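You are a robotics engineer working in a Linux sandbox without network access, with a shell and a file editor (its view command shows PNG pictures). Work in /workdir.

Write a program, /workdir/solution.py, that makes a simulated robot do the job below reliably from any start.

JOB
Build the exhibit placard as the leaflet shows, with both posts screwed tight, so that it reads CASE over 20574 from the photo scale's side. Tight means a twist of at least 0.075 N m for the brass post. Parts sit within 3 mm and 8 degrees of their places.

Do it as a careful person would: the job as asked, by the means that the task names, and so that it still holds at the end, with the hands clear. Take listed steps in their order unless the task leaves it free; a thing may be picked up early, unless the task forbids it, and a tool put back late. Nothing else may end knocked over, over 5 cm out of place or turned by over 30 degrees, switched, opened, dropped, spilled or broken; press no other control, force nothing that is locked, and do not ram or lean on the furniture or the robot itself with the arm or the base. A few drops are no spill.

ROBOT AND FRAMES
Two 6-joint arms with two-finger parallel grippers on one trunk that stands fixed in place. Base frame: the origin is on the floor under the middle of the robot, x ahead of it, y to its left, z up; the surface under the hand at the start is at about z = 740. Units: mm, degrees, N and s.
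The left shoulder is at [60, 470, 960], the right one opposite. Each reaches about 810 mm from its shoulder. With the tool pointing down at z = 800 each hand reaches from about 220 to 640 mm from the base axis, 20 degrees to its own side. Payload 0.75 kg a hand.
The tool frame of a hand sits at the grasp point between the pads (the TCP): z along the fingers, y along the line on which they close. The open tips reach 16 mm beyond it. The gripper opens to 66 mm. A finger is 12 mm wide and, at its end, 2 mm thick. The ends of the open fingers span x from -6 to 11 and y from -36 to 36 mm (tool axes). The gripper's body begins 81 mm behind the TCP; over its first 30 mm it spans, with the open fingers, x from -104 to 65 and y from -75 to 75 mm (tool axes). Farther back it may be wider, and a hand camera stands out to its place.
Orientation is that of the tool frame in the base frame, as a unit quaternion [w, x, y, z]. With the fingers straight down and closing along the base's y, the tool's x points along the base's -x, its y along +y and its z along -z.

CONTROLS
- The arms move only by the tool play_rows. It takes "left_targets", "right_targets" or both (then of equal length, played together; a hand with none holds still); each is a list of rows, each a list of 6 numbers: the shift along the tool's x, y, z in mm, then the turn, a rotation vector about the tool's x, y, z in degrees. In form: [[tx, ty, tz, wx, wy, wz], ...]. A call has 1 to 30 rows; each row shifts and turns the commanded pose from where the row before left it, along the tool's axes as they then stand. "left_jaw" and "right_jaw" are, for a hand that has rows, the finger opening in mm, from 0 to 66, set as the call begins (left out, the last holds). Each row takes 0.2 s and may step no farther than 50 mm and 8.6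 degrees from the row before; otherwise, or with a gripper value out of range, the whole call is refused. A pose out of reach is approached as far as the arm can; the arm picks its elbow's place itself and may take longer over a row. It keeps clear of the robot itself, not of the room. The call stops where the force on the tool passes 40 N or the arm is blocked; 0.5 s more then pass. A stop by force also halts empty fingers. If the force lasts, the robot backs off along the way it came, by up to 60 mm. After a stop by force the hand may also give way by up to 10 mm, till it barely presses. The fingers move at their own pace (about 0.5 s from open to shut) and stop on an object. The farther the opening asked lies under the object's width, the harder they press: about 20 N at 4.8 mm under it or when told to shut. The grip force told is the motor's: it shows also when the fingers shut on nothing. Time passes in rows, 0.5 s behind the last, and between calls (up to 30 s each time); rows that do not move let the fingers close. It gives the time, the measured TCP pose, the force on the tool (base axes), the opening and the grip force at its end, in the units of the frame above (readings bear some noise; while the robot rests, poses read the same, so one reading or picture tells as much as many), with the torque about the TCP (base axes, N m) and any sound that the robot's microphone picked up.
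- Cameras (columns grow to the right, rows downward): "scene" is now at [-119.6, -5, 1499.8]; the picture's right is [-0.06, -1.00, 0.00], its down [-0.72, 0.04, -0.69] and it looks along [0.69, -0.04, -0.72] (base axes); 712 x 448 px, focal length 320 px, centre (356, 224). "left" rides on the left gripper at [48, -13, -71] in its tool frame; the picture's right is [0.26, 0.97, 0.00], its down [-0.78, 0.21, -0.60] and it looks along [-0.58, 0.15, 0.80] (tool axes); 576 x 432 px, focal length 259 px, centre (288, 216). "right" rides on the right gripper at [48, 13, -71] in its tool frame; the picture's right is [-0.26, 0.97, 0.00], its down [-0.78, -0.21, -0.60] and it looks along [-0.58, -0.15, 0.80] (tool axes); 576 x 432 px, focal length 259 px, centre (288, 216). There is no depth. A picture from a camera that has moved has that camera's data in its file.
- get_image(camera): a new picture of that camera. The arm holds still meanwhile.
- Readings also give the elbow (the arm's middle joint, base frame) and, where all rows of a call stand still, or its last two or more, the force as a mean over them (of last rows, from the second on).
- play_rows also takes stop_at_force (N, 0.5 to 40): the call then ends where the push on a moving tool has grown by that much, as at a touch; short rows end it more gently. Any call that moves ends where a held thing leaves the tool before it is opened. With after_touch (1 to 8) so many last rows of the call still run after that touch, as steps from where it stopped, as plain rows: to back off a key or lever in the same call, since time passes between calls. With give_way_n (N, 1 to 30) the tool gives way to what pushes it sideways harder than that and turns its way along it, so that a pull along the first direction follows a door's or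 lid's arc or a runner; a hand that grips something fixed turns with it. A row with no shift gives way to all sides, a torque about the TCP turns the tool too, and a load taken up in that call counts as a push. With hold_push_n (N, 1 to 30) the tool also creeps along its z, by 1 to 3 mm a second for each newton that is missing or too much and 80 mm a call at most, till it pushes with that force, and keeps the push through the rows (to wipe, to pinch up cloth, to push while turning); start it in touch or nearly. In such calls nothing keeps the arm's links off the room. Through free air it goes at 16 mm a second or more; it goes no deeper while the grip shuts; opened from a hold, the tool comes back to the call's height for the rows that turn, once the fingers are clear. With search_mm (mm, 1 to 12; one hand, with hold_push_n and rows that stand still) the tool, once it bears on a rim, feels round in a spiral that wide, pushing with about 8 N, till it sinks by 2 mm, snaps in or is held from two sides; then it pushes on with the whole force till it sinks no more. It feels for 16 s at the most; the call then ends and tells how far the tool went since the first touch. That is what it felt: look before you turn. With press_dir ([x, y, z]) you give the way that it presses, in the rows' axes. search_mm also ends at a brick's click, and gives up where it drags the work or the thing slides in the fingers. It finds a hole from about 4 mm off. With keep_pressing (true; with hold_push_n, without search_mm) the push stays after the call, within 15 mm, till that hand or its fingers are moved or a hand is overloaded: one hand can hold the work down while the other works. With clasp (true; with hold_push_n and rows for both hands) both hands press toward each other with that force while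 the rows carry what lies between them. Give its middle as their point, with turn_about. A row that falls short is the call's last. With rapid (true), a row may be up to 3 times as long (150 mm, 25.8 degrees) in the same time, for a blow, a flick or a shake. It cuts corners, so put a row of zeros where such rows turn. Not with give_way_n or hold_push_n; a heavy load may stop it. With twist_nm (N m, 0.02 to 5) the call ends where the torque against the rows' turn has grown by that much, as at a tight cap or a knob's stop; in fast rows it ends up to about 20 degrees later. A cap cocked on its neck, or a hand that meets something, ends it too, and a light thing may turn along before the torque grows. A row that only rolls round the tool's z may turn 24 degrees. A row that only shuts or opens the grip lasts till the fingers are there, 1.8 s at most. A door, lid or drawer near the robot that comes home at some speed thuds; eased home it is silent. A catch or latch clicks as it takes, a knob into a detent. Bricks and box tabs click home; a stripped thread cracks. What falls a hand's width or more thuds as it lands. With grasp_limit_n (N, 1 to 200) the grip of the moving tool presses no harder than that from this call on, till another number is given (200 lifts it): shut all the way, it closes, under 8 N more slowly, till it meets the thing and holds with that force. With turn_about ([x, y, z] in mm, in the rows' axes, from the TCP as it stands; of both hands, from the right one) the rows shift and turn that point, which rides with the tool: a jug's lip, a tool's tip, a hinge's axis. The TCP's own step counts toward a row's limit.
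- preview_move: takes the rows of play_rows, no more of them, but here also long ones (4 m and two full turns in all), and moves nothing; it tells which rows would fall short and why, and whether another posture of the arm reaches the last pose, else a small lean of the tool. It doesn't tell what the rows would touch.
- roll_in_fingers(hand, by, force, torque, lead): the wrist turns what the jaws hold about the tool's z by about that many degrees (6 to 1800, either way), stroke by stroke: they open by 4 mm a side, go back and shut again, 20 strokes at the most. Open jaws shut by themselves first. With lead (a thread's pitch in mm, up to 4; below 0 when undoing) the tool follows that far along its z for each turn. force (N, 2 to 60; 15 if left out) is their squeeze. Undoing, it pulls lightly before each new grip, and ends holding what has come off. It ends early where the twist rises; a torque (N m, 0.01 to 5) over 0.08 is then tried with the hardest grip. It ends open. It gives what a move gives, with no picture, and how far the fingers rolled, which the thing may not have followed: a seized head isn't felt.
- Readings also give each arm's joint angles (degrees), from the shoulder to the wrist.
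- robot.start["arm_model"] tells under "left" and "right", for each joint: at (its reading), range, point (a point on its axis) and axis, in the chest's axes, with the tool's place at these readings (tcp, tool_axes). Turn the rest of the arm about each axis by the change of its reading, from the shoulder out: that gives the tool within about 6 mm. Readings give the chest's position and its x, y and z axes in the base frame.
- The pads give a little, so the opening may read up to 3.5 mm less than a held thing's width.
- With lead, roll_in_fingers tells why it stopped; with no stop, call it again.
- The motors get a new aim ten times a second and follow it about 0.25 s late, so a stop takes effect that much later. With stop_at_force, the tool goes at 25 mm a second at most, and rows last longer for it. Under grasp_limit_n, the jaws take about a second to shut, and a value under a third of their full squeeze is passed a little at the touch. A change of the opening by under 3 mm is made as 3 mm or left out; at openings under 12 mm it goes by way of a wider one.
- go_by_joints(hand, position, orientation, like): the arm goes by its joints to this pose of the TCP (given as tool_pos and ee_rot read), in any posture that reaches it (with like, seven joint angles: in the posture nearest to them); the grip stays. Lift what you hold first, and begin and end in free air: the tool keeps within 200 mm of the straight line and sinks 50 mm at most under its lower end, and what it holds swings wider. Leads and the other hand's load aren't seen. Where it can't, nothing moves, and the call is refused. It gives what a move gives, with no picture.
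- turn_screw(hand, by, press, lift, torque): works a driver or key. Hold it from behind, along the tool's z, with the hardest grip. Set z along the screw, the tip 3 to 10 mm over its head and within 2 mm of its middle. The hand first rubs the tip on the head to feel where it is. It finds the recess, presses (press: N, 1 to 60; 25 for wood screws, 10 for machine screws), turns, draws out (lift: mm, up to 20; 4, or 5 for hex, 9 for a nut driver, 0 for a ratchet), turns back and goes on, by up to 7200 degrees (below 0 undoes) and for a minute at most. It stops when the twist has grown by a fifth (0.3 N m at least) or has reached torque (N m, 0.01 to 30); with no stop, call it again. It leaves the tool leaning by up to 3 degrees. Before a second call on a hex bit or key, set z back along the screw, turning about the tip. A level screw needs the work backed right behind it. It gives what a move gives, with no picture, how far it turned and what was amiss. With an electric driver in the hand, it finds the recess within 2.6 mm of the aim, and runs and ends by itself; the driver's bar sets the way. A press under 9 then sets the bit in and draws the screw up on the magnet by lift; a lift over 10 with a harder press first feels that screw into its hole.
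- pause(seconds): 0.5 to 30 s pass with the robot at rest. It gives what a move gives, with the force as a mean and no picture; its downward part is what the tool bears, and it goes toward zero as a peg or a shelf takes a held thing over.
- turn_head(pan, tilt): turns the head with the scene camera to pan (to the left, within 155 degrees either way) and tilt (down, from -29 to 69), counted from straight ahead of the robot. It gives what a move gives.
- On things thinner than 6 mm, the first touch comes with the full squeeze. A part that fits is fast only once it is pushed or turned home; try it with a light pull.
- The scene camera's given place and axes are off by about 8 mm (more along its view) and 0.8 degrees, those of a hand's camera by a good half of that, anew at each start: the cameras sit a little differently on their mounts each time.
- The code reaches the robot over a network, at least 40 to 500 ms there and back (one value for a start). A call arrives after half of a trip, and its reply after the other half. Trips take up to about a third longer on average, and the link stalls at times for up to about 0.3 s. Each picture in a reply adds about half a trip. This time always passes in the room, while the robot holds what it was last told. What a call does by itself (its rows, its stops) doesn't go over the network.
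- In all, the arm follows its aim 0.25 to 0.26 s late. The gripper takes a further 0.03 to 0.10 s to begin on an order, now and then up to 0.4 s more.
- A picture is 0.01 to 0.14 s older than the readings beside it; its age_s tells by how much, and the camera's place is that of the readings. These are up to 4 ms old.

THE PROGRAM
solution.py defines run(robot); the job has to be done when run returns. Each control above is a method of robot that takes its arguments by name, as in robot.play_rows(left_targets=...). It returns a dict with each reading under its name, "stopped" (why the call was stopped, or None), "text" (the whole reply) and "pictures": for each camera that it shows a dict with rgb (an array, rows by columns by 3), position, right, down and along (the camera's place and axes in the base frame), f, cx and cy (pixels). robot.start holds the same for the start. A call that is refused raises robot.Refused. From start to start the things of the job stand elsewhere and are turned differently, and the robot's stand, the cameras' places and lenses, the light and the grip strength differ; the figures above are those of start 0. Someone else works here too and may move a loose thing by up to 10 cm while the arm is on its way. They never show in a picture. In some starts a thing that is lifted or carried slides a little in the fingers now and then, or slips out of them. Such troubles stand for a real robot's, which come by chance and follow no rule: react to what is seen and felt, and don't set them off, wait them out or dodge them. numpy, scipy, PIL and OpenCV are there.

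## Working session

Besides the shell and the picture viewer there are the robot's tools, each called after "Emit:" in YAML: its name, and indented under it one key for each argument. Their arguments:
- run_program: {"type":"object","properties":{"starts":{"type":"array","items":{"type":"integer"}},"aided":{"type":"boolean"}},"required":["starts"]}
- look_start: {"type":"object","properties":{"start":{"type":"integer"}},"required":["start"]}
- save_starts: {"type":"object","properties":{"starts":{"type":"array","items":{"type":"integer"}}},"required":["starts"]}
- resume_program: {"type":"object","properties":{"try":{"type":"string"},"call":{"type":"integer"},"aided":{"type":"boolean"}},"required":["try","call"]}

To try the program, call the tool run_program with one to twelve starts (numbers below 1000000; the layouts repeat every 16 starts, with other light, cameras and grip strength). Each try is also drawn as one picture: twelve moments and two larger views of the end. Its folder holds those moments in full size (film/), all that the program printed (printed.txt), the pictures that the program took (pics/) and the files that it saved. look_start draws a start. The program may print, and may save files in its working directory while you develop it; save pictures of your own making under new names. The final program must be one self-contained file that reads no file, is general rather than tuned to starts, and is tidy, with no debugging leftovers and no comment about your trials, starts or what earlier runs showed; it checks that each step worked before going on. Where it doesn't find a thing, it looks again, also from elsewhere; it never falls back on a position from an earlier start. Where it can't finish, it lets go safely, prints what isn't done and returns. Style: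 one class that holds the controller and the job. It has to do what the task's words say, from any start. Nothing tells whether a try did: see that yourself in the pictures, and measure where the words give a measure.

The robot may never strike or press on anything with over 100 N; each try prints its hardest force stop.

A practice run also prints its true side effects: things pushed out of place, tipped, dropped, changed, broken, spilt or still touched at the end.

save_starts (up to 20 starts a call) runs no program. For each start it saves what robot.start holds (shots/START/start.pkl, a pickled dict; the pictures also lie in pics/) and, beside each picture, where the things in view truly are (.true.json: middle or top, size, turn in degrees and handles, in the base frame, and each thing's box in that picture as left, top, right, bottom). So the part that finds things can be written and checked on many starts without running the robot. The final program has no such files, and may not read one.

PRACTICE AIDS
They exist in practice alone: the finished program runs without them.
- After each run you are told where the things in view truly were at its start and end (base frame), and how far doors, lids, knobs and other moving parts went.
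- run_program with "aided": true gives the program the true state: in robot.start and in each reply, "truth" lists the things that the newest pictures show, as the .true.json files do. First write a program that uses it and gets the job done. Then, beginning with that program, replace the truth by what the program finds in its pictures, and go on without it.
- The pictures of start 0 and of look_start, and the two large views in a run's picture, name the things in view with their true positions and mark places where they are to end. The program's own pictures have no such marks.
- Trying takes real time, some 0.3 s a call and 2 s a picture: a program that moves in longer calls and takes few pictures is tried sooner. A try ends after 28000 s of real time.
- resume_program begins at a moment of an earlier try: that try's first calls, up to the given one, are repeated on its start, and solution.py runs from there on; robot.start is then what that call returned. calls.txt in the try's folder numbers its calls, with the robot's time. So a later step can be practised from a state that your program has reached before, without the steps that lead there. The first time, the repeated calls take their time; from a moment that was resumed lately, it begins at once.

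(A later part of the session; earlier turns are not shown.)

```bash
cd /workdir && cat runs/037_start239/printed.txt; ls runs/037_start239/ runs/037_start239/pics | tail -40; cat dev/ends.py; cat dev/build.py; cat dev/e12.py
```

```text
Not done: a scale isn't seen in its place.
911_left.json
911_left.png
917_left.json
917_left.png
920_left.json
920_left.png
928_right.json
928_right.png
930_right.json
930_right.png
935_right.json
935_right.png
939_right.json
939_right.png
942_right.json
942_right.png
950_right.json
950_right.png
954_right.json
954_right.png
958_left.json
958_left.png
960_left.json
960_left.png
964_left.json
964_left.png
966_left.json
966_left.png
974_right.json
974_right.png
976_right.json
976_right.png
982_right.json
982_right.png
985_right.json
985_right.png
988_right.json
988_right.png
999_right.json
999_right.png
# python3 dev/ends.py NNN : the last two hand pictures of each run
import sys,glob,numpy as np,cv2
tiles=[]
for d in sorted(glob.glob('/workdir/runs/%s_start*'%sys.argv[1])):
    P=sorted(glob.glob(d+'/pics/*.png')+glob.glob(d+'/pics/*.jpg'),key=lambda f:int(f.split('/')[-1].split('_')[0]))
    ims=[cv2.resize(cv2.imread(f),(320,240),interpolation=cv2.INTER_AREA) for f in P[-2:]]
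    im=np.hstack(ims); cv2.putText(im,d.split('start')[1],(4,20),0,.7,(0,255,0),2); tiles.append(im)
while len(tiles)%2: tiles.append(tiles[0]*0)
cv2.imwrite('/workdir/v/ends.png',np.vstack([np.hstack(tiles[i:i+2]) for i in range(0,len(tiles),2)]))
import sys,glob
files=sorted(glob.glob('/workdir/src/*.py'))
src=''.join(open(f).read() for f in files)
if len(sys.argv)>1:
    for a,b in (("            if likeness.max() > .55 and","            self.dbg(view, tile, k, size, grey, likeness, contrast, weight)\n"),("        return ways[best][0], poses[best]","        self.merit = merits\n")):
        assert a in src,a; src=src.replace(a,b+a)
    src+='\n'+open('/workdir/dev/devlib.py').read()+'\n'
    for f in sys.argv[1:]: src+=open(f).read()
open('/workdir/solution.py','w').write(src)
open('/workdir/dev/sol.py','w').write(src)
def _peck(s,arm,seat,aim):
    s.hov=None; h=PlacardBuilder.peck(s,arm,seat,aim); tr(s,arm.held); s.say('PECK',arm.held.kind,'%.1f'%h,'aim',np.array(aim,float),'hover',s.hov[:3],'seen',s.offset(arm.held,seat),'F',arm.force); return h
def _lower(s,arm,seat,*a,**k):
    if s.hov is None: s.hov=s.offset(arm.held,seat)
    PlacardBuilder.lower(s,arm,seat,*a,**k)
Dev.peck=_peck; Dev.lower=_lower; Dev.hov=None
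def _wind(s,arm,seat,tools,width,**o):
    n=len(s.robot.log); r=PlacardBuilder.wind(s,arm,seat,tools,width,**o); h=arm.hand
    T=[t for c in s.robot.log[n:] for t in c[2].get('truth',[])]; P=apply(s.where(seat.parent)@seat.T,66*Z)
    y=[(t['yaw'],t['foot_top_z'][0]) for t in T if t['name']=='brass post' and norm(t['centre']-P)<20][:1]; B=[(t['centre'][:2],t['yaw']) for t in T if t['name']=='placard base'][:1]
    s.say('WIND',h,'n',len(tools),'%.0f %s'%r,'before',y,B)
    return r
Dev.wind=_wind
def _mark(name):
    def f(s,*a,**k):
        p=[x for x in a if hasattr(x,'kind')]
        s.say('>>',name,*[(x.kind,x.number) for x in p],'t=%.0f'%s.reading['clock']); r=getattr(PlacardBuilder,name)(s,*a,**k)
        if name in('put',): tr(s,p[0]); s.say('PUT',p[0].kind,s.offset(p[0],a[1]))
        if name=='screw': s.say('SCREWED',p[0].turned,'%.3f'%p[0].twist)
        if name=='survey': s.say('TILES',[(p.number,TEXT[p.kind][p.place],'%.2f'%p.sureness) for p in s.parts if p.kind in TILES])
        return r
    setattr(Dev,name,f)
for _n in('survey','put','screw','pick','set_down','review','recover','finish','confirm'): _mark(_n)
_print=print
def exp(b):
    global print
    seen=[]
    def print(*a):
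        b.say('PRINT',*a); seen.append(a)
        if seen.count(a)==1: _print(*a)
        if seen.count(a)>=3 or len(seen)>7: raise KeyError('enough')
    b.build()
def run(robot): guarded(robot,exp)
```

```bash
cd /workdir && python3 dev/ends.py 037 && ls runs/037_start239/ && tail -60 runs/037_start239/calls.txt | cut -c1-220; ls runs/037_start239/pics | sort -n | tail -30
```

```text
calls.txt
film
film.png
pics
printed.txt
solution.py
1015 2269.1 s play_rows
1016 2270.4 s play_rows
1017 2271.7 s play_rows
1018 2273.0 s play_rows
1019 2274.8 s play_rows
1020 2276.3 s play_rows
1021 2277.8 s play_rows
1022 2279.3 s play_rows
1023 2279.7 s get_image
1024 2281.1 s get_image
1025 2283.3 s play_rows
1026 2284.6 s play_rows
1027 2286.3 s play_rows
1028 2288.1 s play_rows
1029 2289.8 s play_rows
1030 2291.7 s play_rows
1031 2292.0 s get_image
1032 2293.1 s get_image
1033 2295.1 s play_rows
1034 2297.0 s play_rows
1035 2299.5 s play_rows
1036 2299.8 s get_image
1037 2306.6 s play_rows
1038 2313.6 s play_rows
1039 2314.0 s get_image
1040 2317.1 s play_rows
1041 2317.4 s get_image
1042 2319.9 s play_rows
1043 2322.1 s play_rows
1044 2325.1 s play_rows
1045 2325.5 s get_image
1046 2327.2 s go_by_joints
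1047 2332.1 s play_rows
1048 2336.7 s play_rows
1049 2337.2 s get_image
1050 2340.0 s play_rows
1051 2340.3 s get_image
1052 2342.9 s play_rows
1053 2343.5 s get_image
1054 2345.6 s play_rows
1055 2347.2 s play_rows
1056 2348.4 s play_rows
1057 2350.0 s play_rows
1058 2351.6 s play_rows
1059 2352.1 s get_image
1060 2354.8 s play_rows
1061 2355.2 s get_image
1062 2357.3 s play_rows
1063 2357.8 s get_image
1064 2360.7 s play_rows
1065 2361.1 s get_image
1066 2363.3 s play_rows
1067 2365.0 s play_rows
1068 2367.5 s play_rows
1069 2367.9 s get_image
1070 2372.2 s play_rows
1071 2372.6 s get_image
1072 2377.2 s play_rows
1073 2377.6 s get_image
1074 2384.2 s play_rows
1100_right.json
1100_right.png
1104_right.json
1104_right.png
1107_right.json
1107_right.png
1109_right.json
1109_right.png
1113_right.json
1113_right.png
1117_right.json
1117_right.png
1119_right.json
1119_right.png
1121_right.json
1121_right.png
1127_right.json
1127_right.png
1129_right.json
1129_right.png
1131_right.json
1131_right.png
1133_right.json
1133_right.png
1137_right.json
1137_right.png
1139_right.json
1139_right.png
1141_right.json
1141_right.png
```

View /workdir/v/ends.png

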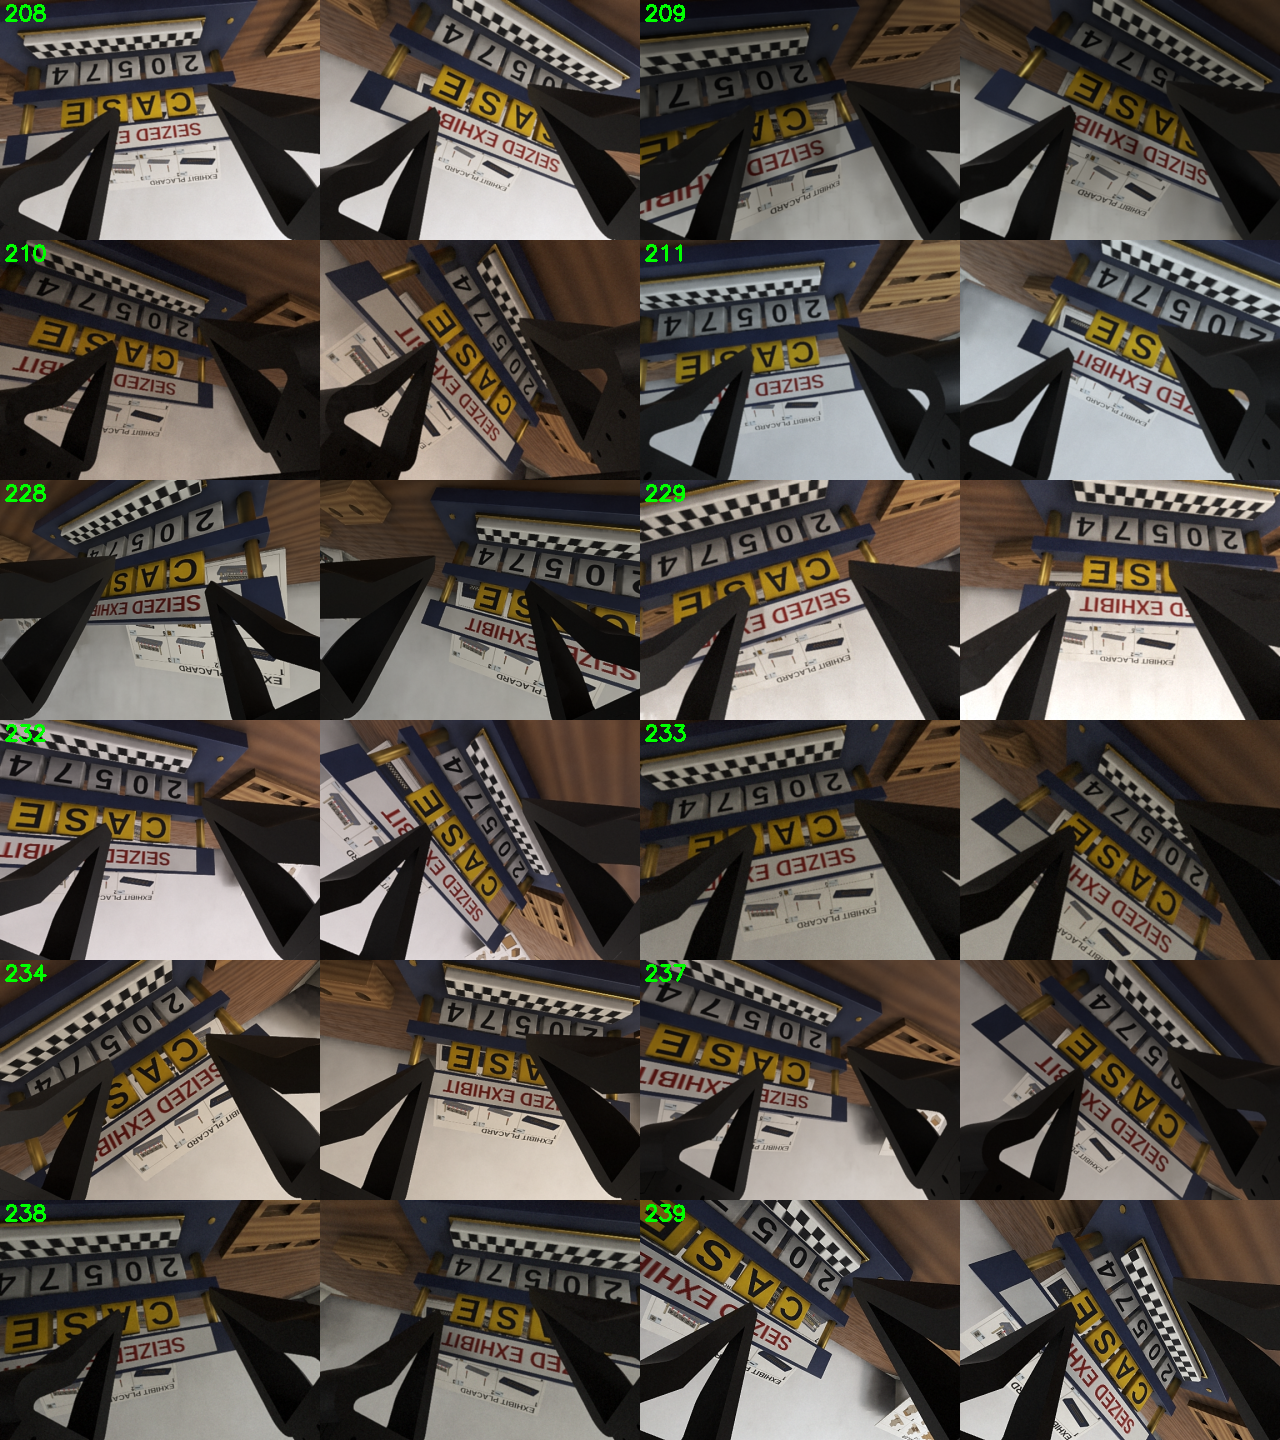

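```bash
cd /workdir && python3 - <<'E'
import glob,cv2,numpy as np
d='runs/037_start239/pics/'
P=sorted(glob.glob(d+'*.png'),key=lambda f:int(f.split('/')[-1].split('_')[0]))[-9:]
ims=[]
for f in P:
    im=cv2.imread(f); im=cv2.resize(im,(576,432)); cv2.putText(im,f.split('/')[-1],(4,20),0,.7,(0,255,0),2); ims.append(im)
cv2.imwrite('v/a.png',np.vstack([np.hstack(ims[i:i+3]) for i in (0,3,6)]))
E
wc -l runs/037_start239/calls.txt; cat src/h_handle.py
```

```text
1074 runs/037_start239/calls.txt
    # ------------------------------------------------------------ handling

    def sight(self, arm, part):
        """Measures a part that the hand is about to take."""
        view, was = self.picture(arm), self.middle(part)
        gone = self.relocate(view, part) is False or norm(self.middle(part) - was) > 25
        if gone or not part.parent and part.failures < 4 and self.has_slid(view, part):
            part.found = part.parent is not None
            raise Setback("the %s is not where it was" % part.kind)

    def in_hand(self, arm, sigmas):
        """The covariance of a held part for errors given in the tool's axes, about the pads."""
        carry = adjoint(inv(arm.held.link.value) @ shift(*PAD))
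        return carry @ np.diag(np.square(sigmas)) @ carry.T

    @staticmethod
    def off_collar(arm):
        """Whether the fingers have slid from a post's collar to its thinner shaft."""
        return arm.held.kind == "post" and 6 < arm.gap < 12.5 < arm.width

    def check_hold(self, arm, seat=None, swing=8):
        """Measures how a part sits in the fingers, and with the same pictures where its seat is."""
        part = arm.held
        if arm.gap < 6:
            raise Setback("the %s has slipped out" % part.kind)
        if self.off_collar(arm):
            arm.width = 11
            self.attach(part, arm, part.link.value @ shift(z=-22), [2, 2, 10, 4, 4, 1])
        self.loosen(part.link, self.in_hand(arm, [.25, .05, .25, .05, .3, .05]))
        seen = []
        for eye in [*seat.watchers, arm] if seat else [arm]:
            view = self.picture(eye)
            if seat:
                seen.append(self.relocate(view, self.base, .45))
            if seat and seat.parent is not self.base:
                self.track(view, seat.parent, .35)
            self.track(view, part, .5, self.in_hand(arm, [6, .3, 7, .4, swing, .4]))
        if False in seen and True not in seen and part.failures < 3:
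            raise Setback("the base is not where it was")

    def watch(self, arm, seat):
        """Has the free hand's camera look on from the side, as the holder's own sees depth poorly."""
        part, foot = arm.held, self.where(arm.held)[:3, 3]
        eye = apply(self.where(arm), arm.mount.value[:3, 3]) - foot
        distance, width = ((230, 300), 15) if part.kind in BARS else ((160, 230), 30)
        view = self.look(foot + 25 * Z, [part, self.base], distance, (22, 45),
                         np.arctan2(eye[1], eye[0]) / RAD + np.array([-90, 90]), width)
        seat.watchers = [view and view.arm]
        self.check_hold(arm, seat)
        if view and part.astray and part.kind in BARS:
            self.weigh_bar(view, part)
            if tilt(self.where(part)) > 90:
                raise Setback("the %s is upside down" % part.kind)
        if view and part.kind == "title":
            shifts = np.arange(-20, 21, 2)
            slid = shifts[(self.lengthwise(view, part, shifts) - abs(shifts) / 5).argmax()]
            part.link.value = part.link.value @ shift(slid)
            self.loosen(part.link, [3, 0, 0, 0, 0, 0])

    def grasp(self, part, hold):
        """Shuts a hand on a part, and gives the pose in which that lay. A grip that fails is shunned from then on."""
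        arm = hold.arm
        if self.other(arm).held is not part:
            self.park(self.other(arm))
        arm.misses.append(self.where(part) @ hold.approach)
        self.travel(arm, self.where(part) @ hold.approach @ shift(z=-65), hold.opening)
        self.sight(arm, part)
        self.line(arm, self.where(part) @ hold.approach @ shift(z=-24))
        self.sight(arm, part)
        self.line(arm, self.where(part) @ hold.approach, step=8)
        if self.settle(arm, self.where(part) @ hold.approach, within=1.2, tries=2) > 12:
            raise Setback("the fingers don't get round the %s" % part.kind)
        error = untwist(shift(*-PAD) @ inv(self.where(arm)) @ self.where(part) @ hold.approach @ shift(*PAD))
        askew = norm(untwist(inv(hold.grip) @ hold.approach)[3:])
        self.set_jaw(arm, 0, 5)
        if abs(arm.gap - hold.width + 1) > 4:
            raise Setback("the grip on the %s failed" % part.kind)
        arm.misses.pop()
        arm.held, arm.width, lay = part, hold.width, self.where(part)
        self.attach(part, arm, shift(*PAD) @ twist(error * [1, 0, 1, 0, 1, 0]) @ shift(*-PAD) @ inv(hold.grip), [0] * 6)
        sigmas = np.array([1, .4, .8, .6, 4 if part.kind == "post" else 1, .4])
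        self.loosen(part.link, self.in_hand(arm, sigmas + askew * np.array([.1, 0, .05, .3, .1, .05])))
        return lay

    def pick(self, part, hold):
        """Takes a part from where it lies, or from the other hand."""
        arm, lay = hold.arm, self.grasp(part, hold)
        if self.other(arm).held is part:
            self.let_go(self.other(arm))
        else:
            self.lift(arm, lay)
        part.shape = BARE_POST if part.kind == "post" else part.shape
        self.check_hold(arm)

    def lift(self, arm, lay):
        """Lifts what was gripped at `lay`. A stored post that slides is still in its hole, and is left there."""
        part, taken = arm.held, self.where(arm)
        self.line(arm, self.within_reach(arm, shift(z=45 if part.kind == "post" else 60) @ taken, 600), step=6)
        if part.shape is SHAPES["post"] and self.off_collar(arm):
            self.line(arm, shift(z=28) @ taken, step=4, free=False)
            self.let_go(arm)
            self.stand_at(part, lay, [3, 3, .2, 3, 3, 1])
            raise Setback("the post has slid in the fingers")

    def drag(self, part, hold):
        """Draws a bar along the table to the hold's station."""
        lay = self.grasp(part, hold)
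        self.line(hold.arm, shift(*(hold.station - lay)[:2, 3], 3) @ self.where(hold.arm), step=6, free=False)
        self.let_go(hold.arm)
        self.loosen(part.link, self.levelled(part, [3, 3, 2, 3, 1, 2]))

    def rake(self, part):
        """Draws a fallen part that no grip reaches away from what is next to it."""
        stroke = self.plan_rake(part)
        if stroke is None:
            return
        arm, was = stroke.arm, self.middle(part)
        self.park(self.other(arm))
        self.travel(arm, stroke.tools[0] @ shift(z=-40), OPEN)
        self.take_in(self.picture(arm))
        first, *tools = shift(*self.middle(part) - was) @ stroke.tools
        self.line(arm, first, jaw=0)
        self.settle(arm, first, within=1.2)
        for tool in [*tools, tools[-1] @ shift(z=-60)]:
            self.line(arm, tool, step=3, free=False)
        part.found = False
        raise Setback("the %s had to be drawn free" % part.kind)

    def let_go(self, arm, parent=None):
        """Opens the jaws a little and draws them back. What they held is left with `parent`."""
        part, arm.held = arm.held, None
        if part.parent is arm:
            self.attach(part, parent, inv(self.where(parent)) @ self.where(part), [1, 1, 1, 1.5, 1.5, 1.5])
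        self.relax(arm)
        self.set_jaw(arm, arm.width + RELEASE, 4)
        self.line(arm, self.within_reach(arm, self.where(arm) @ shift(z=-50), 600), step=8)

    def over(self, arm, seat, height, aim=(0, 0)):
        """The tool pose that has the held part at a height over its seat."""
        return self.where(seat.parent) @ shift(*aim, height) @ seat.T @ inv(arm.held.link.value)

    def offset(self, part, seat):
        """How far a part is from its seat, in the axes of what carries that."""
        error = inv(self.where(seat.parent)) @ self.where(part)
        return untwist(pose(error[:3, :3] @ seat.T[:3, :3].T, error[:3, 3] - seat.T[:3, 3]))

    def height(self, part, seat):
        """How far the higher end of a part is above its seat."""
        offset = self.offset(part, seat)
        return offset[2] + abs(offset[4]) * RAD * part.shape.solid[1][0, 0] * .9

    def lower(self, arm, seat, aim, level, step=4.):
        """Lowers the held part step by step till it is borne, or down to a height over its seat."""
        wanted = height = self.offset(arm.held, seat)[2]
        while height - wanted < (4 if arm.force[2] > 5 else 8) and wanted > level:
            wanted -= step
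            if not self.line(arm, self.over(arm, seat, wanted, aim), step=3, free=False):
                break
            height = self.offset(arm.held, seat)[2]

    def peck(self, arm, seat, aim):
        """Brings the held part down on its seat from just above. Gives the height at which it is borne."""
        self.line(arm, self.over(arm, seat, seat.depth + 10, aim))
        self.check_hold(arm, seat)
        if self.settle(arm, self.over(arm, seat, seat.depth + 3.5, aim), arm.held.link.value[:3, 3], within=.6) > 9:
            raise Setback("the %s is caught on something" % arm.held.kind)
        for level in [*np.arange(seat.depth - 10, 8, -24), -12]:
            self.lower(arm, seat, aim, level)
            self.check_hold(arm, seat)
            if self.height(arm.held, seat) > level + 5:
                break
        if arm.held.kind == "title" and self.offset(arm.held, seat)[2] < seat.depth - 5:
            self.coax(arm, seat)
        return self.height(arm.held, seat)

    def coax(self, arm, seat):
        """Swings a title that is on one post only, till it drops onto both. Lifted, it could cant and stick."""
        for swing in (0, 1.5, -1.5, 3, -3, 4.5, -4.5):
            if self.height(arm.held, seat) > 3.5:
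                self.line(arm, self.over(arm, seat, self.offset(arm.held, seat)[2] - 2, (0, swing)), step=1, free=False)
                self.lower(arm, seat, (0, swing), -12)
                self.check_hold(arm, seat)

    def set_down(self, arm, T):
        """Leaves the held part on the table."""
        seat = self.seat(None, T, 0)
        self.park(self.other(arm))
        self.travel(arm, self.over(arm, seat, 20))
        self.check_hold(arm)
        self.line(arm, self.over(arm, seat, 6))
        self.line(arm, self.over(arm, seat, -3), step=3, free=False)
        part = arm.held
        self.let_go(arm)
        self.stand_at(part, shift(*(self.where(part) - T)[:2, 3]) @ T, [2, 2, .2, .1, .1, 3])

    def stow(self, arm):
        """Sets down what a hand holds, if anything, wherever that is easiest."""
        if arm.held:
            stations = self.stations(arm.held)
            if not len(stations):
                raise Setback("there is no room to set the %s down" % arm.held.kind)
            costs = self.pose_costs(arm, stations @ inv(arm.held.link.value), OPEN, self.obstacles([], [arm.held]))
            self.set_down(arm, stations[(costs + tilt(stations) / 20).argmin()])

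    def fetch(self, part, seat):
        """Gets a part into a hand that can bring it to its seat, and turns the seat to suit."""
        for moves in range(7):
            hold = self.plan(part, seat, RELAY * (1 + moves))
            if hold.arm is not part.parent:
                self.pick(part, hold)
            if hold.station is None:
                seat.T = seat.T @ hold.spin
                return hold.arm
            if hold.aloft:
                self.park(self.other(hold.arm))
                self.travel(hold.arm, hold.station @ inv(part.link.value))
                self.check_hold(hold.arm)
            else:
                self.set_down(hold.arm, hold.station)
        raise Setback("the %s can't be brought within reach" % part.kind)
```

View /workdir/v/a.png

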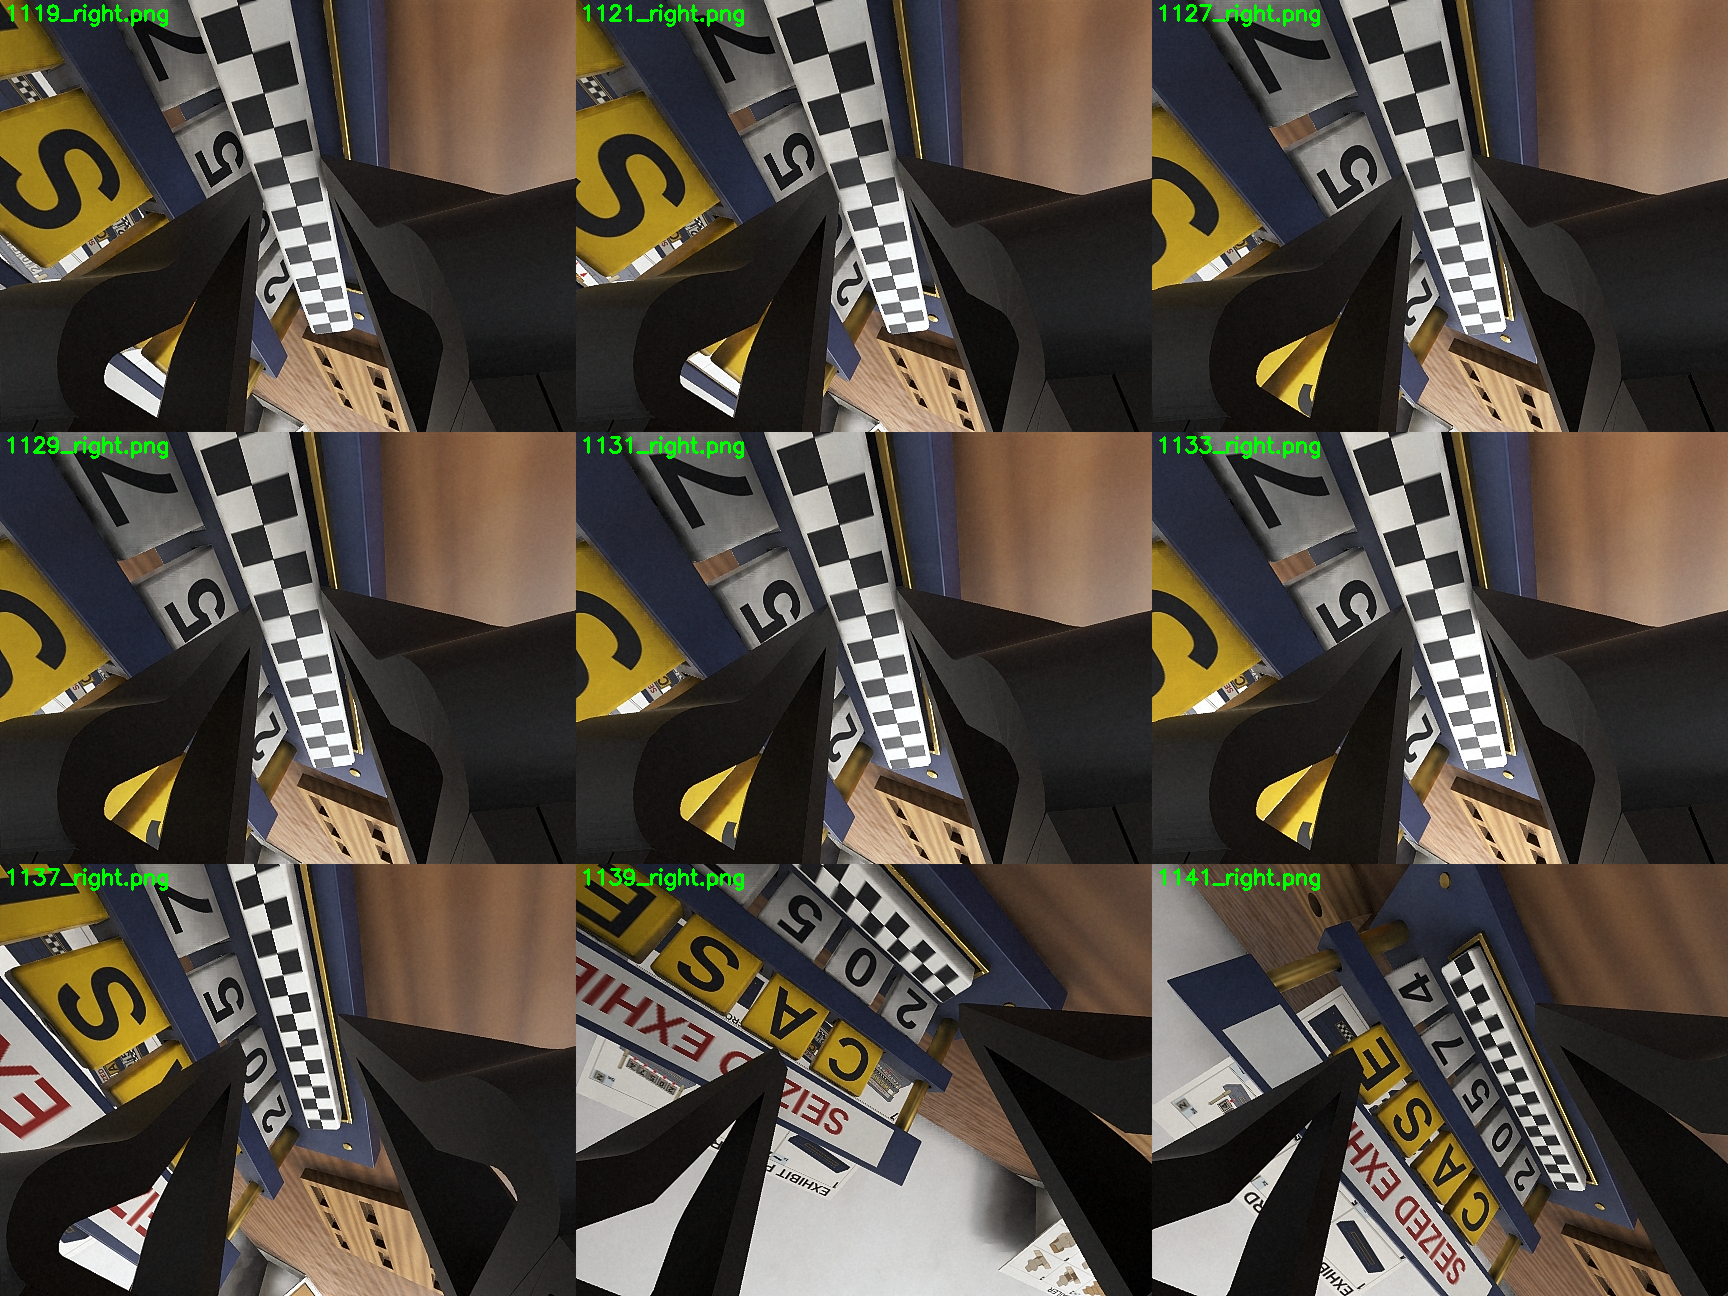

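```bash
cd /workdir && cat src/a_head.py src/b_parts.py
```

```text
"""Builds the exhibit placard with two arms, in the order of the leaflet.

Lengths are in mm and angles in degrees. A pose is a 4x4 matrix, and most helpers also take
stacks of poses. A part's frame sits in the middle of its foot, with x along it, z up and its
front toward -y.

The robot's readings are some millimetres and degrees off, so every part is found, and every grip and
fit is checked, by matching a model of the part's edges to the pictures. A step that goes wrong raises
a Setback, after which the table is surveyed afresh and the open steps are taken up again.
"""
import functools
import itertools
from types import SimpleNamespace as Record

import cv2
import numpy as np
from scipy.spatial.transform import Rotation

X, Y, Z = np.eye(3)
RAD = np.pi / 180


# ---------------------------------------------------------------- poses and boxes

def pose(rotation=np.eye(3), place=(0, 0, 0)):
    rotation, place = np.asarray(rotation, float), np.asarray(place, float)
    T = np.zeros(np.broadcast_shapes(rotation.shape[:-2], place.shape[:-1]) + (4, 4))
    T[..., :3, :3], T[..., :3, 3], T[..., 3, 3] = rotation, place, 1
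    return T


def shift(x=0, y=0, z=0):
    return pose(place=np.stack(np.broadcast_arrays(x, y, z), -1))


def turn(axis, angle):
    angle = np.asarray(angle, float)[..., None, None] * RAD
    cross = np.cross(np.eye(3), axis)
    return pose(np.eye(3) + np.sin(angle) * cross + (1 - np.cos(angle)) * cross @ cross)


def inv(T):
    back = np.swapaxes(T[..., :3, :3], -1, -2)
    return pose(back, -(back @ T[..., :3, 3:])[..., 0])


def apply(T, points):
    """Points (k, 3), or one point, seen from the frame in which T is given."""
    points = np.asarray(points, float)
    if points.ndim == 1:
        return T[..., :3, :3] @ points + T[..., :3, 3]
    return points @ np.swapaxes(T[..., :3, :3], -1, -2) + T[..., None, :3, 3]


def twist(v):
    """The pose for a shift and a rotation vector."""
    v = np.asarray(v, float)
    return pose(Rotation.from_rotvec(v[..., 3:] * RAD).as_matrix(), v[..., :3])


def untwist(T):
    return np.concatenate([T[..., :3, 3], Rotation.from_matrix(T[..., :3, :3]).as_rotvec() / RAD], -1)


def adjoint(T):
    """Carries a small twist from the frame T into the frame in which T is given."""
    R = T[:3, :3]
    return np.block([[R, RAD * np.cross(np.eye(3), T[:3, 3]) @ R], [np.zeros((3, 3)), R]])


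def between(A, B, shares):
    """Poses on the straight way from A to B."""
    return A @ twist(np.multiply.outer(shares, untwist(inv(A) @ B)))


def norm(v):
    return np.sqrt(np.sum(np.square(v), -1))


def unit(v):
    return v / (norm(v)[..., None] + 1e-9)


def heading(T):
    return np.arctan2(T[1, 0], T[0, 0]) / RAD


def tilt(T):
    """The angle between a pose's z and the vertical."""
    return np.arccos(np.clip(T[..., 2, 2], -1, 1)) / RAD


def grid(*values):
    """All combinations of the values, as one array for each argument."""
    return [g.ravel() for g in np.meshgrid(*values, indexing="ij")]


def boxes(*spans):
    """Frames and half sizes of boxes, each given as x0, x1, y0, y1, z0, z1."""
    spans = np.array(spans, float).reshape(-1, 3, 2)
    return pose(place=spans.mean(2)), abs(spans[..., 1] - spans[..., 0]) / 2


def moved(T, solid):
    return T @ solid[0], solid[1]


def joined(solids):
    solids = list(solids) + [boxes()]
    return np.concatenate([s[0] for s in solids]), np.concatenate([s[1] for s in solids])


def clearance(frames, halves, solid, enough=40.):
    """The least gap, up to `enough`, between each set of moving boxes (n, k) and the solid."""
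    least = np.full(len(frames), enough)
    for frame, half in zip(*solid):
        centres = (frames[..., :3, 3] - frame[:3, 3]) @ frame[:3, :3]
        n, k = np.nonzero(norm(np.maximum(abs(centres) - half, 0)) - norm(halves) < least[:, None])
        if not len(n):
            continue
        t, own = centres[n, k], halves[k]
        R = frame[:3, :3].T @ frames[n, k, :3, :3]
        size = abs(R)
        gap = np.maximum((abs(t) - half - np.einsum("nij,nj->ni", size, own)).max(1),
                         (abs(np.einsum("ni,nij->nj", t, R)) - own - half @ size).max(1))
        a, b = [1, 2, 0], [2, 0, 1]
        across = (abs(t[:, b, None] * R[:, a] - t[:, a, None] * R[:, b])
                  - half[a, None] * size[:, b] - half[b, None] * size[:, a]
                  - own[:, None, a] * size[:, :, b] - own[:, None, b] * size[:, :, a])
        across = np.where(size < .99, across / np.sqrt(np.maximum(1 - R * R, .01)), -1e3)
        np.minimum.at(least, n, np.maximum(gap, across.max((1, 2))))
    return least


def hidden(eye, points, solid, margin=0.):
    """Which points have one of the solid's boxes between them and the eye."""
    back = inv(solid[0])
    start = apply(back, eye)[:, None]
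    way = apply(back, points) - start
    way = np.where(abs(way) < 1e-6, 1e-6, way)
    reach = (solid[1] + margin)[:, None] * np.sign(way)
    enters, leaves = ((-reach - start) / way).max(2), ((reach - start) / way).min(2)
    return ((enters < leaves) & (enters > 0) & (enters < 1)).any(0)


# ---------------------------------------------------------------- the arms

HANDS = ("left", "right")
SIDE = {"left": 1, "right": -1}
OTHER = {"left": "right", "right": "left"}
DOWN = turn(Y, 180)
UPPER_ARM, FOREARM, WRIST = np.hypot(59.55, 300), 300, 199.74
ELBOW_KINK = np.arctan2(59.55, 300) / RAD
LINKS = ((Z, np.eye(4)), (Y, shift(59.55, 0, 300) @ turn(Y, -90)), (Y, shift(FOREARM)),
         (X, np.eye(4)), (Y, np.eye(4)), (X, shift(WRIST) @ turn(Y, 90)))
JOINT_RANGE = np.array([[-110, -60, 29, -130, 14, -166], [110, 67.5, 150, 130, 120, 166]])
TRIM_LIMIT = np.array([.5, .9, .8, 1, 1, 1])    # the most that a joint's command is corrected by
OPEN = 66
PAD = np.array([3., 0, 6])                      # where the pads bear, in the tool's frame
FINGER_CORNERS = np.array([[8.47, .42, 18.06], [-1.26, .05, 16.31], [15.93, 19.55, -22], [-20.85, 5.47, -37]])
FINGER_KNUCKLE = np.array([[25, 3, -36], [31, 5, -46], [25, 24, -37], [30, 27, -46], [19, 3, -28]])
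FOREARM_BOX = boxes((-20, 330, -35, 35, -35, 35))


def link_frames(q):
    """The frames that the six joints turn, then the tool's, all from the shoulder."""
    T, frames = np.eye(4), []
    for (axis, link), angle in zip(LINKS, np.moveaxis(np.asarray(q, float), -1, 0)):
        frames.append(T @ turn(axis, angle))
        T = frames[-1] @ link
    return frames + [T]


def forward(q):
    return link_frames(q)[-1]


def joint_slopes(q):
    """The twist of the tool, in its own frame, for a degree of each joint."""
    frames = link_frames(q)
    return np.array([adjoint(inv(frames[-1]) @ frame)[:, 3:] @ axis for frame, (axis, _) in zip(frames, LINKS)]).T


def inverse(T):
    """Joint angles for a tool pose given from the shoulder; a pose too far gets a straight arm."""
    wrist = T[..., :3, 3] - WRIST * T[..., :3, 2]
    far = np.clip(norm(wrist), 60, UPPER_ARM + FOREARM - 1e-6)
    swing = np.arctan2(wrist[..., 1], wrist[..., 0]) / RAD
    bend = np.arccos((far ** 2 - UPPER_ARM ** 2 - FOREARM ** 2) / (2 * UPPER_ARM * FOREARM)) / RAD
    lift = (np.arctan2(norm(wrist[..., :2]), wrist[..., 2])
            - np.arccos((UPPER_ARM ** 2 + far ** 2 - FOREARM ** 2) / (2 * UPPER_ARM * far))) / RAD
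    rest = inv(turn(Z, swing) @ turn(Y, lift + bend - 90)) @ T @ turn(Y, -90)
    return np.stack([swing, lift - ELBOW_KINK, bend + ELBOW_KINK,
                     np.arctan2(rest[..., 1, 0], -rest[..., 2, 0]) / RAD,
                     np.arccos(np.clip(rest[..., 0, 0], -1, 1)) / RAD,
                     np.arctan2(rest[..., 0, 1], rest[..., 0, 2]) / RAD], -1)


def joint_room(q):
    """How far the joints are from the nearest end of their working range."""
    return np.minimum(q - JOINT_RANGE[0], JOINT_RANGE[1] - q).min(-1)


def joint_give(q):
    """How far each joint sags under the arm's weight, and how far a command must lead it before it moves."""
    frames = link_frames(q)
    weights = apply(frames[6], -120 * Z), frames[4][:3, 3], frames[2][:3, 3]
    levers = np.array([np.cross(weights - frame[:3, 3], -Z) @ frame[:3, :3] @ axis / 100
                       for frame, (axis, _) in zip(frames, LINKS)])
    load = (levers * [[0, 0, 0], [.5, .25, .4], [.6, .4, 0], [1, 0, 0], [1, 0, 0], [0, 0, 0]]).sum(1)
    return ([0, .1, 0, 0, .1, 0] + load * [0, .25, .17, .65, .3, 0],
            [.22, .12, .34, .1, .1, .22] + abs(load) * [0, .14, .02, 0, 0, 0])


def gripper_boxes(hand, gap):
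    """Boxes round the fingers, the palm and the camera in the tool's frame, for each opening."""
    steps = ((-3, 10, 5, 8, 17), (-6, 13, 10, -2, 8), (-10, 16, 15, -12, -2), (-15, 21, 22, -26, -12),
             (-24, 31, 29, -75, -26))
    fingers = [(x0, x1, 0, s * thick, z0, z1) for x0, x1, thick, z0, z1 in steps for s in (-1, 1)]
    palm = [(-16, 35, -76, 76, -101, -75), (28, 68, -SIDE[hand], -25 * SIDE[hand], -93, -68),
            (-50, 50, -60, 60, -125, -81), (-80, -50, -46, 46, -145, -87), (-109, -80, -30, 30, -145, -93),
            (-42, 42, -42, 42, -235, -125)]
    spread = np.multiply.outer(gap, [-.5, .5] * len(steps) + [0] * len(palm))
    return moved(shift(y=spread), boxes(*fingers, *palm))


# ---------------------------------------------------------------- edge models

# Each edge has a tint: a mix of log colours that is larger inside it than outside. A grey edge may
# show by either of two mixes, as the thing can be in light or in shade.
BLUE, DARK, GOLD, WHITE, GREY = range(5)
MIXES = np.array([[-.8, 0, .8], [-.3, -.3, -.3], [0, 1, -1], [0, 0, .8]], np.float32)
TINTS = MIXES[[[BLUE, BLUE], [DARK, DARK], [GOLD, GOLD], [WHITE, WHITE], [WHITE, BLUE]]]


def edge_points(points, along, tint, face=(0, 0, 0), next_face=(0, 0, 0), radius=0.):
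    """Rows of point, direction, the two faces' normals, tint and rounding.

    An edge shows where just one of its faces is turned to the eye; one without faces always shows.
    """
    columns = [np.broadcast_to(c, points.shape) for c in (points, along, face, next_face)]
    return np.c_[np.hstack(columns), np.full(len(points), tint), np.full(len(points), radius)]


def straight(a, b, tint, step, face=(0, 0, 0), next_face=(0, 0, 0), radius=0.):
    a, b = np.array(a, float), np.array(b, float)
    count = max(2, int(norm(b - a) / step))
    shares = (np.arange(count)[:, None] + 1) / (count + 1)
    return edge_points(a + shares * (b - a), unit(b - a), tint, face, next_face, radius)


def outline(span, tint, step, radius=0.):
    """The edges of a box with rounded corners, as seen against what lies behind it."""
    (frame,), (half,) = boxes(span)
    half, rows = half - radius, []
    for i, j in ((0, 1), (1, 2), (2, 0)):
        for u, v in itertools.product((-1, 1), repeat=2):
            face, next_face = u * np.eye(3)[i], v * np.eye(3)[j]
            middle, reach = frame[:3, 3] + (face + next_face) * half, np.cross(face, next_face) * half
            rows.append(straight(middle - reach, middle + reach, tint, step, face, next_face, radius))
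    return np.vstack(rows)


def patch(middle, u, v, tint, step):
    """The edges of a flat rectangle with half sides u and v, which faces along u x v."""
    corners = [np.array(middle, float) + s * u + t * v for s, t in ((-1, -1), (1, -1), (1, 1), (-1, 1))]
    return np.vstack([straight(corners[i - 1], corners[i], tint, step, unit(np.cross(u, v))) for i in range(4)])


def ring(middle, radius, tint, count, face=Z, rim=False):
    """The edge of a flat disc, or with `rim` that of a rod's end."""
    angles = np.arange(count) * 2 * np.pi / count
    out = np.c_[np.cos(angles), np.sin(angles), np.zeros(count)]
    return edge_points(np.array(middle) + radius * out, np.cross(face, out), tint, face, out * rim)


def rod(z0, z1, radius, tint, step):
    return np.vstack([straight(a * Z, b * Z, tint, step, radius=radius) for a, b in ((z0, z1), (z1, z0))])


def finger_edges(gap):
    rows = []
    for side in (-1, 1):
        tip, heel, outer, inner = (FINGER_CORNERS + Y * gap / 2) * [1, side, 1]
        for a, b in ((tip + .6 * (outer - tip), tip), (.8 * tip + .2 * heel, .25 * tip + .75 * heel),
                     (heel, heel + .9 * (inner - heel))):
            rows.append(straight(*(a, b)[::side], DARK, 1.))
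    return np.vstack(rows)


# ---------------------------------------------------------------- the parts

TEXT = {"number": "20574", "letter": "CASE"}
TIGHT = .075        # N m, the least twist on a post
TILES = ("number", "letter")
BARS = ("rail", "title", "scale")

TABLE = 740.        # height of the table's top
PLATE = 24.         # thickness of the base
ROW = 20.           # y of the slots and the posts on the base
FRAME = -29.        # y of the scale's frame on the base
PITCH = 48.         # from one slot to the next
SLOT = 12.          # depth of a slot
HOLE = 138.         # x of the posts on the base
POST = 132.         # length of a post
STUB = 10.          # height at which its collar begins
SHOULDER = 50.      # height at which its collar ends
THREAD = 4.         # how far it sinks into its hole, and again as it is screwed in
SOCKET = 22.        # how far it reaches into the title
STORED = 30.        # how much of a stored post its stand hides
PAIR = 30.          # half the distance between the stored posts

SPREAD = 20         # how much wider than a part the jaws open to take it
RELEASE = 12        # and to let it go
HOVER = 16          # how far over its seat's rim a part is brought
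OVER_TILES = 68     # the height from which a tile comes down between its neighbours
SCALE_ROLL = 28     # how far the scale is tilted as it goes in
NUDGED = np.array([7, 7, .1, .1, .1, 4])    # the scatter of a part that may have been pushed

RELAY = 3           # the cost of setting a part down on its way
AWKWARD = 7         # the cost of a move above which room is made for it
HOPELESS = 11       # the cost of a grip above which a bar is first drawn nearer
NO_GRIP = 30        # the cost that stands for no grip at all

# The table, the wall behind it and the robot's trunk. The other kits lie at the table's two ends; they
# and the area between them are given with y counted from the middle of this kit's place.
DESK = boxes((150, 1200, -1200, 1200, 0, TABLE))
ROOM = joined([DESK, boxes((850, 1200, -1200, 1200, TABLE, 2000), (-200, 140, -560, 560, 0, 910),
                           (-200, 40, -100, 100, 910, 1600))])
KITS = boxes((150, 1200, 720, 1300, TABLE, TABLE + 80), (320, 475, 615, 720, TABLE, TABLE + 25),
             (660, 1200, 670, 1300, TABLE, TABLE + 270), (150, 1200, -1300, -620, TABLE, TABLE + 50),
             (300, 480, -620, -505, TABLE, TABLE + 50), (480, 1200, -1300, -505, TABLE, TABLE + 160))
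WORK_AREA = np.array([[215, -540], [790, 610]])


def base_edges():
    rows = [outline((-160, 160, -55, 55, 2.5, PLATE), BLUE, 5)]
    rows += [patch((PITCH * i, ROW, PLATE), 20.6 * X, 6.6 * Y, DARK, 3) for i in range(-2, 3)]
    for s in (-1, 1):
        rows += [ring((s * HOLE, ROW, PLATE), 3.2, DARK, 10), ring((s * HOLE, -35, PLATE + .5), 3.7, GOLD, 10)]
        long = outline((-100, 100, FRAME + 13 * s, FRAME + 15.8 * s, PLATE, PLATE + 4), GOLD, 5)
        short = outline((101.6 * s, 104.4 * s, FRAME - 11, FRAME + 11, PLATE, PLATE + 4), GOLD, 3)
        rows += [long[abs(long[:, 3]) > .5], short[abs(short[:, 4]) > .5]]
    return np.vstack(rows)


def rail_edges():
    return np.vstack([outline((-152, 152, -12, 12, 0, 18), BLUE, 4)]
                     + [patch((PITCH * (i - 1.5), 0, 18), 20.6 * X, 6.6 * Y, DARK, 3) for i in range(4)]
                     + [ring((s * HOLE, 0, 18), 6.8, DARK, 16) for s in (-1, 1)])


def title_edges():
    """The bar's outline, its sockets, and its two labels, which don't count in a grazing view."""
    labels = np.vstack([patch((0, 11.2 * s, 18), -126 * s * X, 14.5 * Z, WHITE, 5) for s in (-1, 1)])
    labels[:, 8] = -.25
    sockets = [ring((s * HOLE, 0, 0), 6.5, DARK, 24, -Z) for s in (-1, 1)]
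    return np.vstack([outline((-152, 152, -11, 11, 0, 36), BLUE, 3), labels] + sockets)


def scale_edges():
    squares = np.vstack([patch((x, 5 if i % 2 == 0 else -5, 16), 5 * X, 5 * Y, DARK, 3)
                         for i, x in enumerate(range(-95, 100, 10))])
    rim = outline((-100, 100, -12, 12, 0, 16), GREY, 3)
    return np.vstack([rim, squares[(abs(squares[:, 4]) > .5) & (abs(squares[:, 0]) < 99)]])


def block_edges():
    slots = [patch((x, y, 16), 21 * X, 7 * Y, DARK, 6) for x in (-58, 0, 58) for y in (-62, 0, 62)]
    return np.vstack(slots + [outline((-90, 90, -80, 80, 0, 16), GOLD, 5)])


def post_edges(foot):
    """The edges of a post that shows from the height `foot` up."""
    shoulder = ring(SHOULDER * Z, 7.9, DARK, 24, rim=True)
    shoulder = edge_points(shoulder[:, :3], -shoulder[:, 3:6], DARK, shoulder[:, 9:12])
    return np.vstack([rod(SHOULDER + 8, POST - 5, 5.6, GOLD, 3), rod(foot, SHOULDER, 7.7, GOLD, 2.5), shoulder,
                      ring(POST * Z, 3.6, GOLD, 14, rim=True), ring(foot * Z, 7.8, GOLD, 40, -Z, rim=True)])


def grips(width, along, height, spins, leans, cost=0., back=0., rest=np.eye(4)):
    """Tool poses, in a part's frame, with the pads on it as it lies in a rest. A negative lean puts the camera low."""
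    x, spin, lean = grid(along, spins, leans)
    poses = inv(rest) @ shift(x, 0, height) @ turn(Z, spin) @ turn(Y, lean) @ DOWN @ shift(*-PAD - back * Z)
    return poses, np.full(len(x), width), cost + abs(x) / 25 + np.maximum(lean, 0) / 60


def lying(span, axis, angles):
    """The poses in which a box lies on the table when it is turned about an axis."""
    (frame,), (half,) = boxes(span)
    turns = turn(axis, angles)
    return shift(z=abs(turns[:, 2, :3]) @ half) @ turns @ inv(frame)


def shape(edges, solid, colour, families=(), spins=(0, 180), rests=(np.eye(4),), passes=(), depth_doubt=.002,
          nearness=(190, 250)):
    """What is known of a kind of part.

    `colour` is the least of each mix that it has over the table, and the share of it that has them.
    `spins` are the turns that leave it the same, `rests` the ways it may lie, the usual one first, and
    `passes` the rolls at which one hand may pass it to the other. `depth_doubt` tells how well one
    picture ranges it, and `nearness` how far off to look at it.
    """
    return Record(edges=edges, solid=solid, colour=np.array(colour[:4]), fill=colour[4], spins=turn(Z, spins),
                  grips=[np.concatenate(column) for column in zip(*families)], rests=np.array(rests),
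                  passes=turn(X, passes), depth_doubt=depth_doubt, nearness=nearness)


def bar_shape(edges, length, width, height, colour, pad):
    span = (-length / 2, length / 2, -width / 2, width / 2, 0, height)
    rests = lying(span, X, [0, 90, 180, 270])
    families = [grips(width, (-22, 0, 22), pad, (0, 180), range(-35, 36, 7)),
                grips(width, (-36, 36), pad, (0, 180), range(-49, 50, 7), cost=1.5)]
    families += [grips(across, (-30, 0, 30), max(up - 11, 15), (0, 180), range(-48, 49, 16), cost=2, rest=rest)
                 for rest, (across, up) in zip(rests[1:], ((height, width), (width, height), (height, width)))]
    return shape(edges, boxes(span), colour, families, rests=rests, passes=(45, 135, 225, 315))


def tile_shape(tint, colour):
    span = (-20, 20, -6, 6, 0, 50)
    standing, flat = lying(span, Y, [0, 90, 180, 270]), lying(span, X, [90, 270])
    families = [grips(12, [0], 38, (0, 180), range(-50, 51, 10)),
                grips(12, (-9, 0, 9), 43, (0, 180), range(-60, 61, 10), cost=1),
                grips(40, [0], 38, (90, 270), range(-45, 46, 15), cost=1.5, back=2),
                grips(40, [0], 36, (90, 270), (-62, -55, 55, 62), cost=1.5, back=10)]
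    families += [grips(12, [0], pad, (0, 180), range(-50, 51, 25), cost=2, rest=rest)
                 for rest, pad in zip(standing[1:], (28, 38, 28))]
    families += [grips(40, (0,), 6, (90, 270), (-20, 0, 20), cost=back / 3 - 1, back=back, rest=rest)
                 for rest in flat for back in (9, 12)]
    families += [grips(50, (0,), 6, (0, 180), (-25, 0, 25), cost=4, back=10, rest=rest) for rest in flat]
    return shape(outline(span, tint, 2, 1.5), boxes(span), colour, families, [0], [*standing, *flat],
                 depth_doubt=.008, nearness=(130, 170))


def post_shape(foot):
    spins = range(0, 360, 15)
    families = [grips(16, [0], 45, spins, (-30, -40, -50)), grips(11, [0], POST - 14, spins, (-50, -60), cost=1)]
    if foot == STUB:
        families += [grips(16, [0], 38, spins, (-52, -62, -80, -100), cost=2, back=7)]
        families += [grips(11, [0], pad, spins, (-60, -85, -115), cost=2, back=7) for pad in (80, POST - 14)]
    solid = boxes((-6, 6, -6, 6, foot - STUB, POST), (-8, 8, -8, 8, foot, SHOULDER))
    rests = [shift(z=6), shift(z=8) @ turn(Y, 91) @ shift(z=-SHOULDER)]
    return shape(post_edges(foot), solid, BRASS, families, spins, rests, (0, 0, 30, 60), .025, (150, 200))


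def leaflet_shape():
    lean = turn(X, -28)
    edges = patch(apply(lean, 149 * Z), 210 * X, apply(lean, 149 * Z), WHITE, 12)
    edges = np.vstack([edges, straight(-210 * X, 210 * X, BLUE, 6, -Y)])
    return shape(edges, moved(lean, boxes((-210, 210, 0, 8, 0, 298))), PAPER)


def pair_shape(post):
    """Two stored posts side by side."""
    sides = [shift(x) for x in (-PAIR, PAIR)]
    edges = np.vstack([np.c_[apply(side, post.edges[:, :3]), post.edges[:, 3:]] for side in sides])
    solid = joined(moved(side, (post.solid[0][:1], post.solid[1][:1])) for side in sides)
    return shape(edges, solid, BRASS, rests=post.rests[:1])


NAVY, LABELLED = (.4, -.15, -9, -9, .7), (.2, -9, -9, -9, .7)
PAPER, CHEQUERED = (.14, -9, -9, .12, .7), (.14, -9, -9, .12, .5)
YELLOW, BRASS, WOOD = (-9, -9, .42, -9, .75), (-9, -9, .2, -9, .6), (-9, -9, .07, .08, .6)
SHAPES = {
    "base": shape(base_edges(), boxes((-160, 160, -55, 55, 0, PLATE)), NAVY, nearness=(200, 280)),
    "rail": bar_shape(rail_edges(), 304, 24, 18, NAVY, 15),
    "title": bar_shape(title_edges(), 304, 22, 36, LABELLED, 25),
    "leaflet": leaflet_shape(),
    "scale": bar_shape(scale_edges(), 200, 24, 16, CHEQUERED, 19.5),
    "block": shape(block_edges(), boxes((-90, 90, -80, 80, 0, 16)), WOOD),
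    "post": post_shape(STORED),
    "letter": tile_shape(GOLD, YELLOW),
    "number": tile_shape(GREY, PAPER),
}
COUNTS = {"letter": 4, "number": 5, "post": 2}
SCENERY = ("leaflet", "block")
BARE_POST, POST_PAIR = post_shape(STUB), pair_shape(SHAPES["post"])

# The turns that leave a tile's outline the same; and where its two glyphs are: middle, right, up and height.
FLIPS = shift(z=25) @ np.array([np.eye(4), turn(Z, 180), turn(Y, 180), turn(X, 180)]) @ shift(z=-25)
MARKS = (((0, -6, 30.5), X, Z, 29), ((0, 0, 50), X, Y, 8.6))
```

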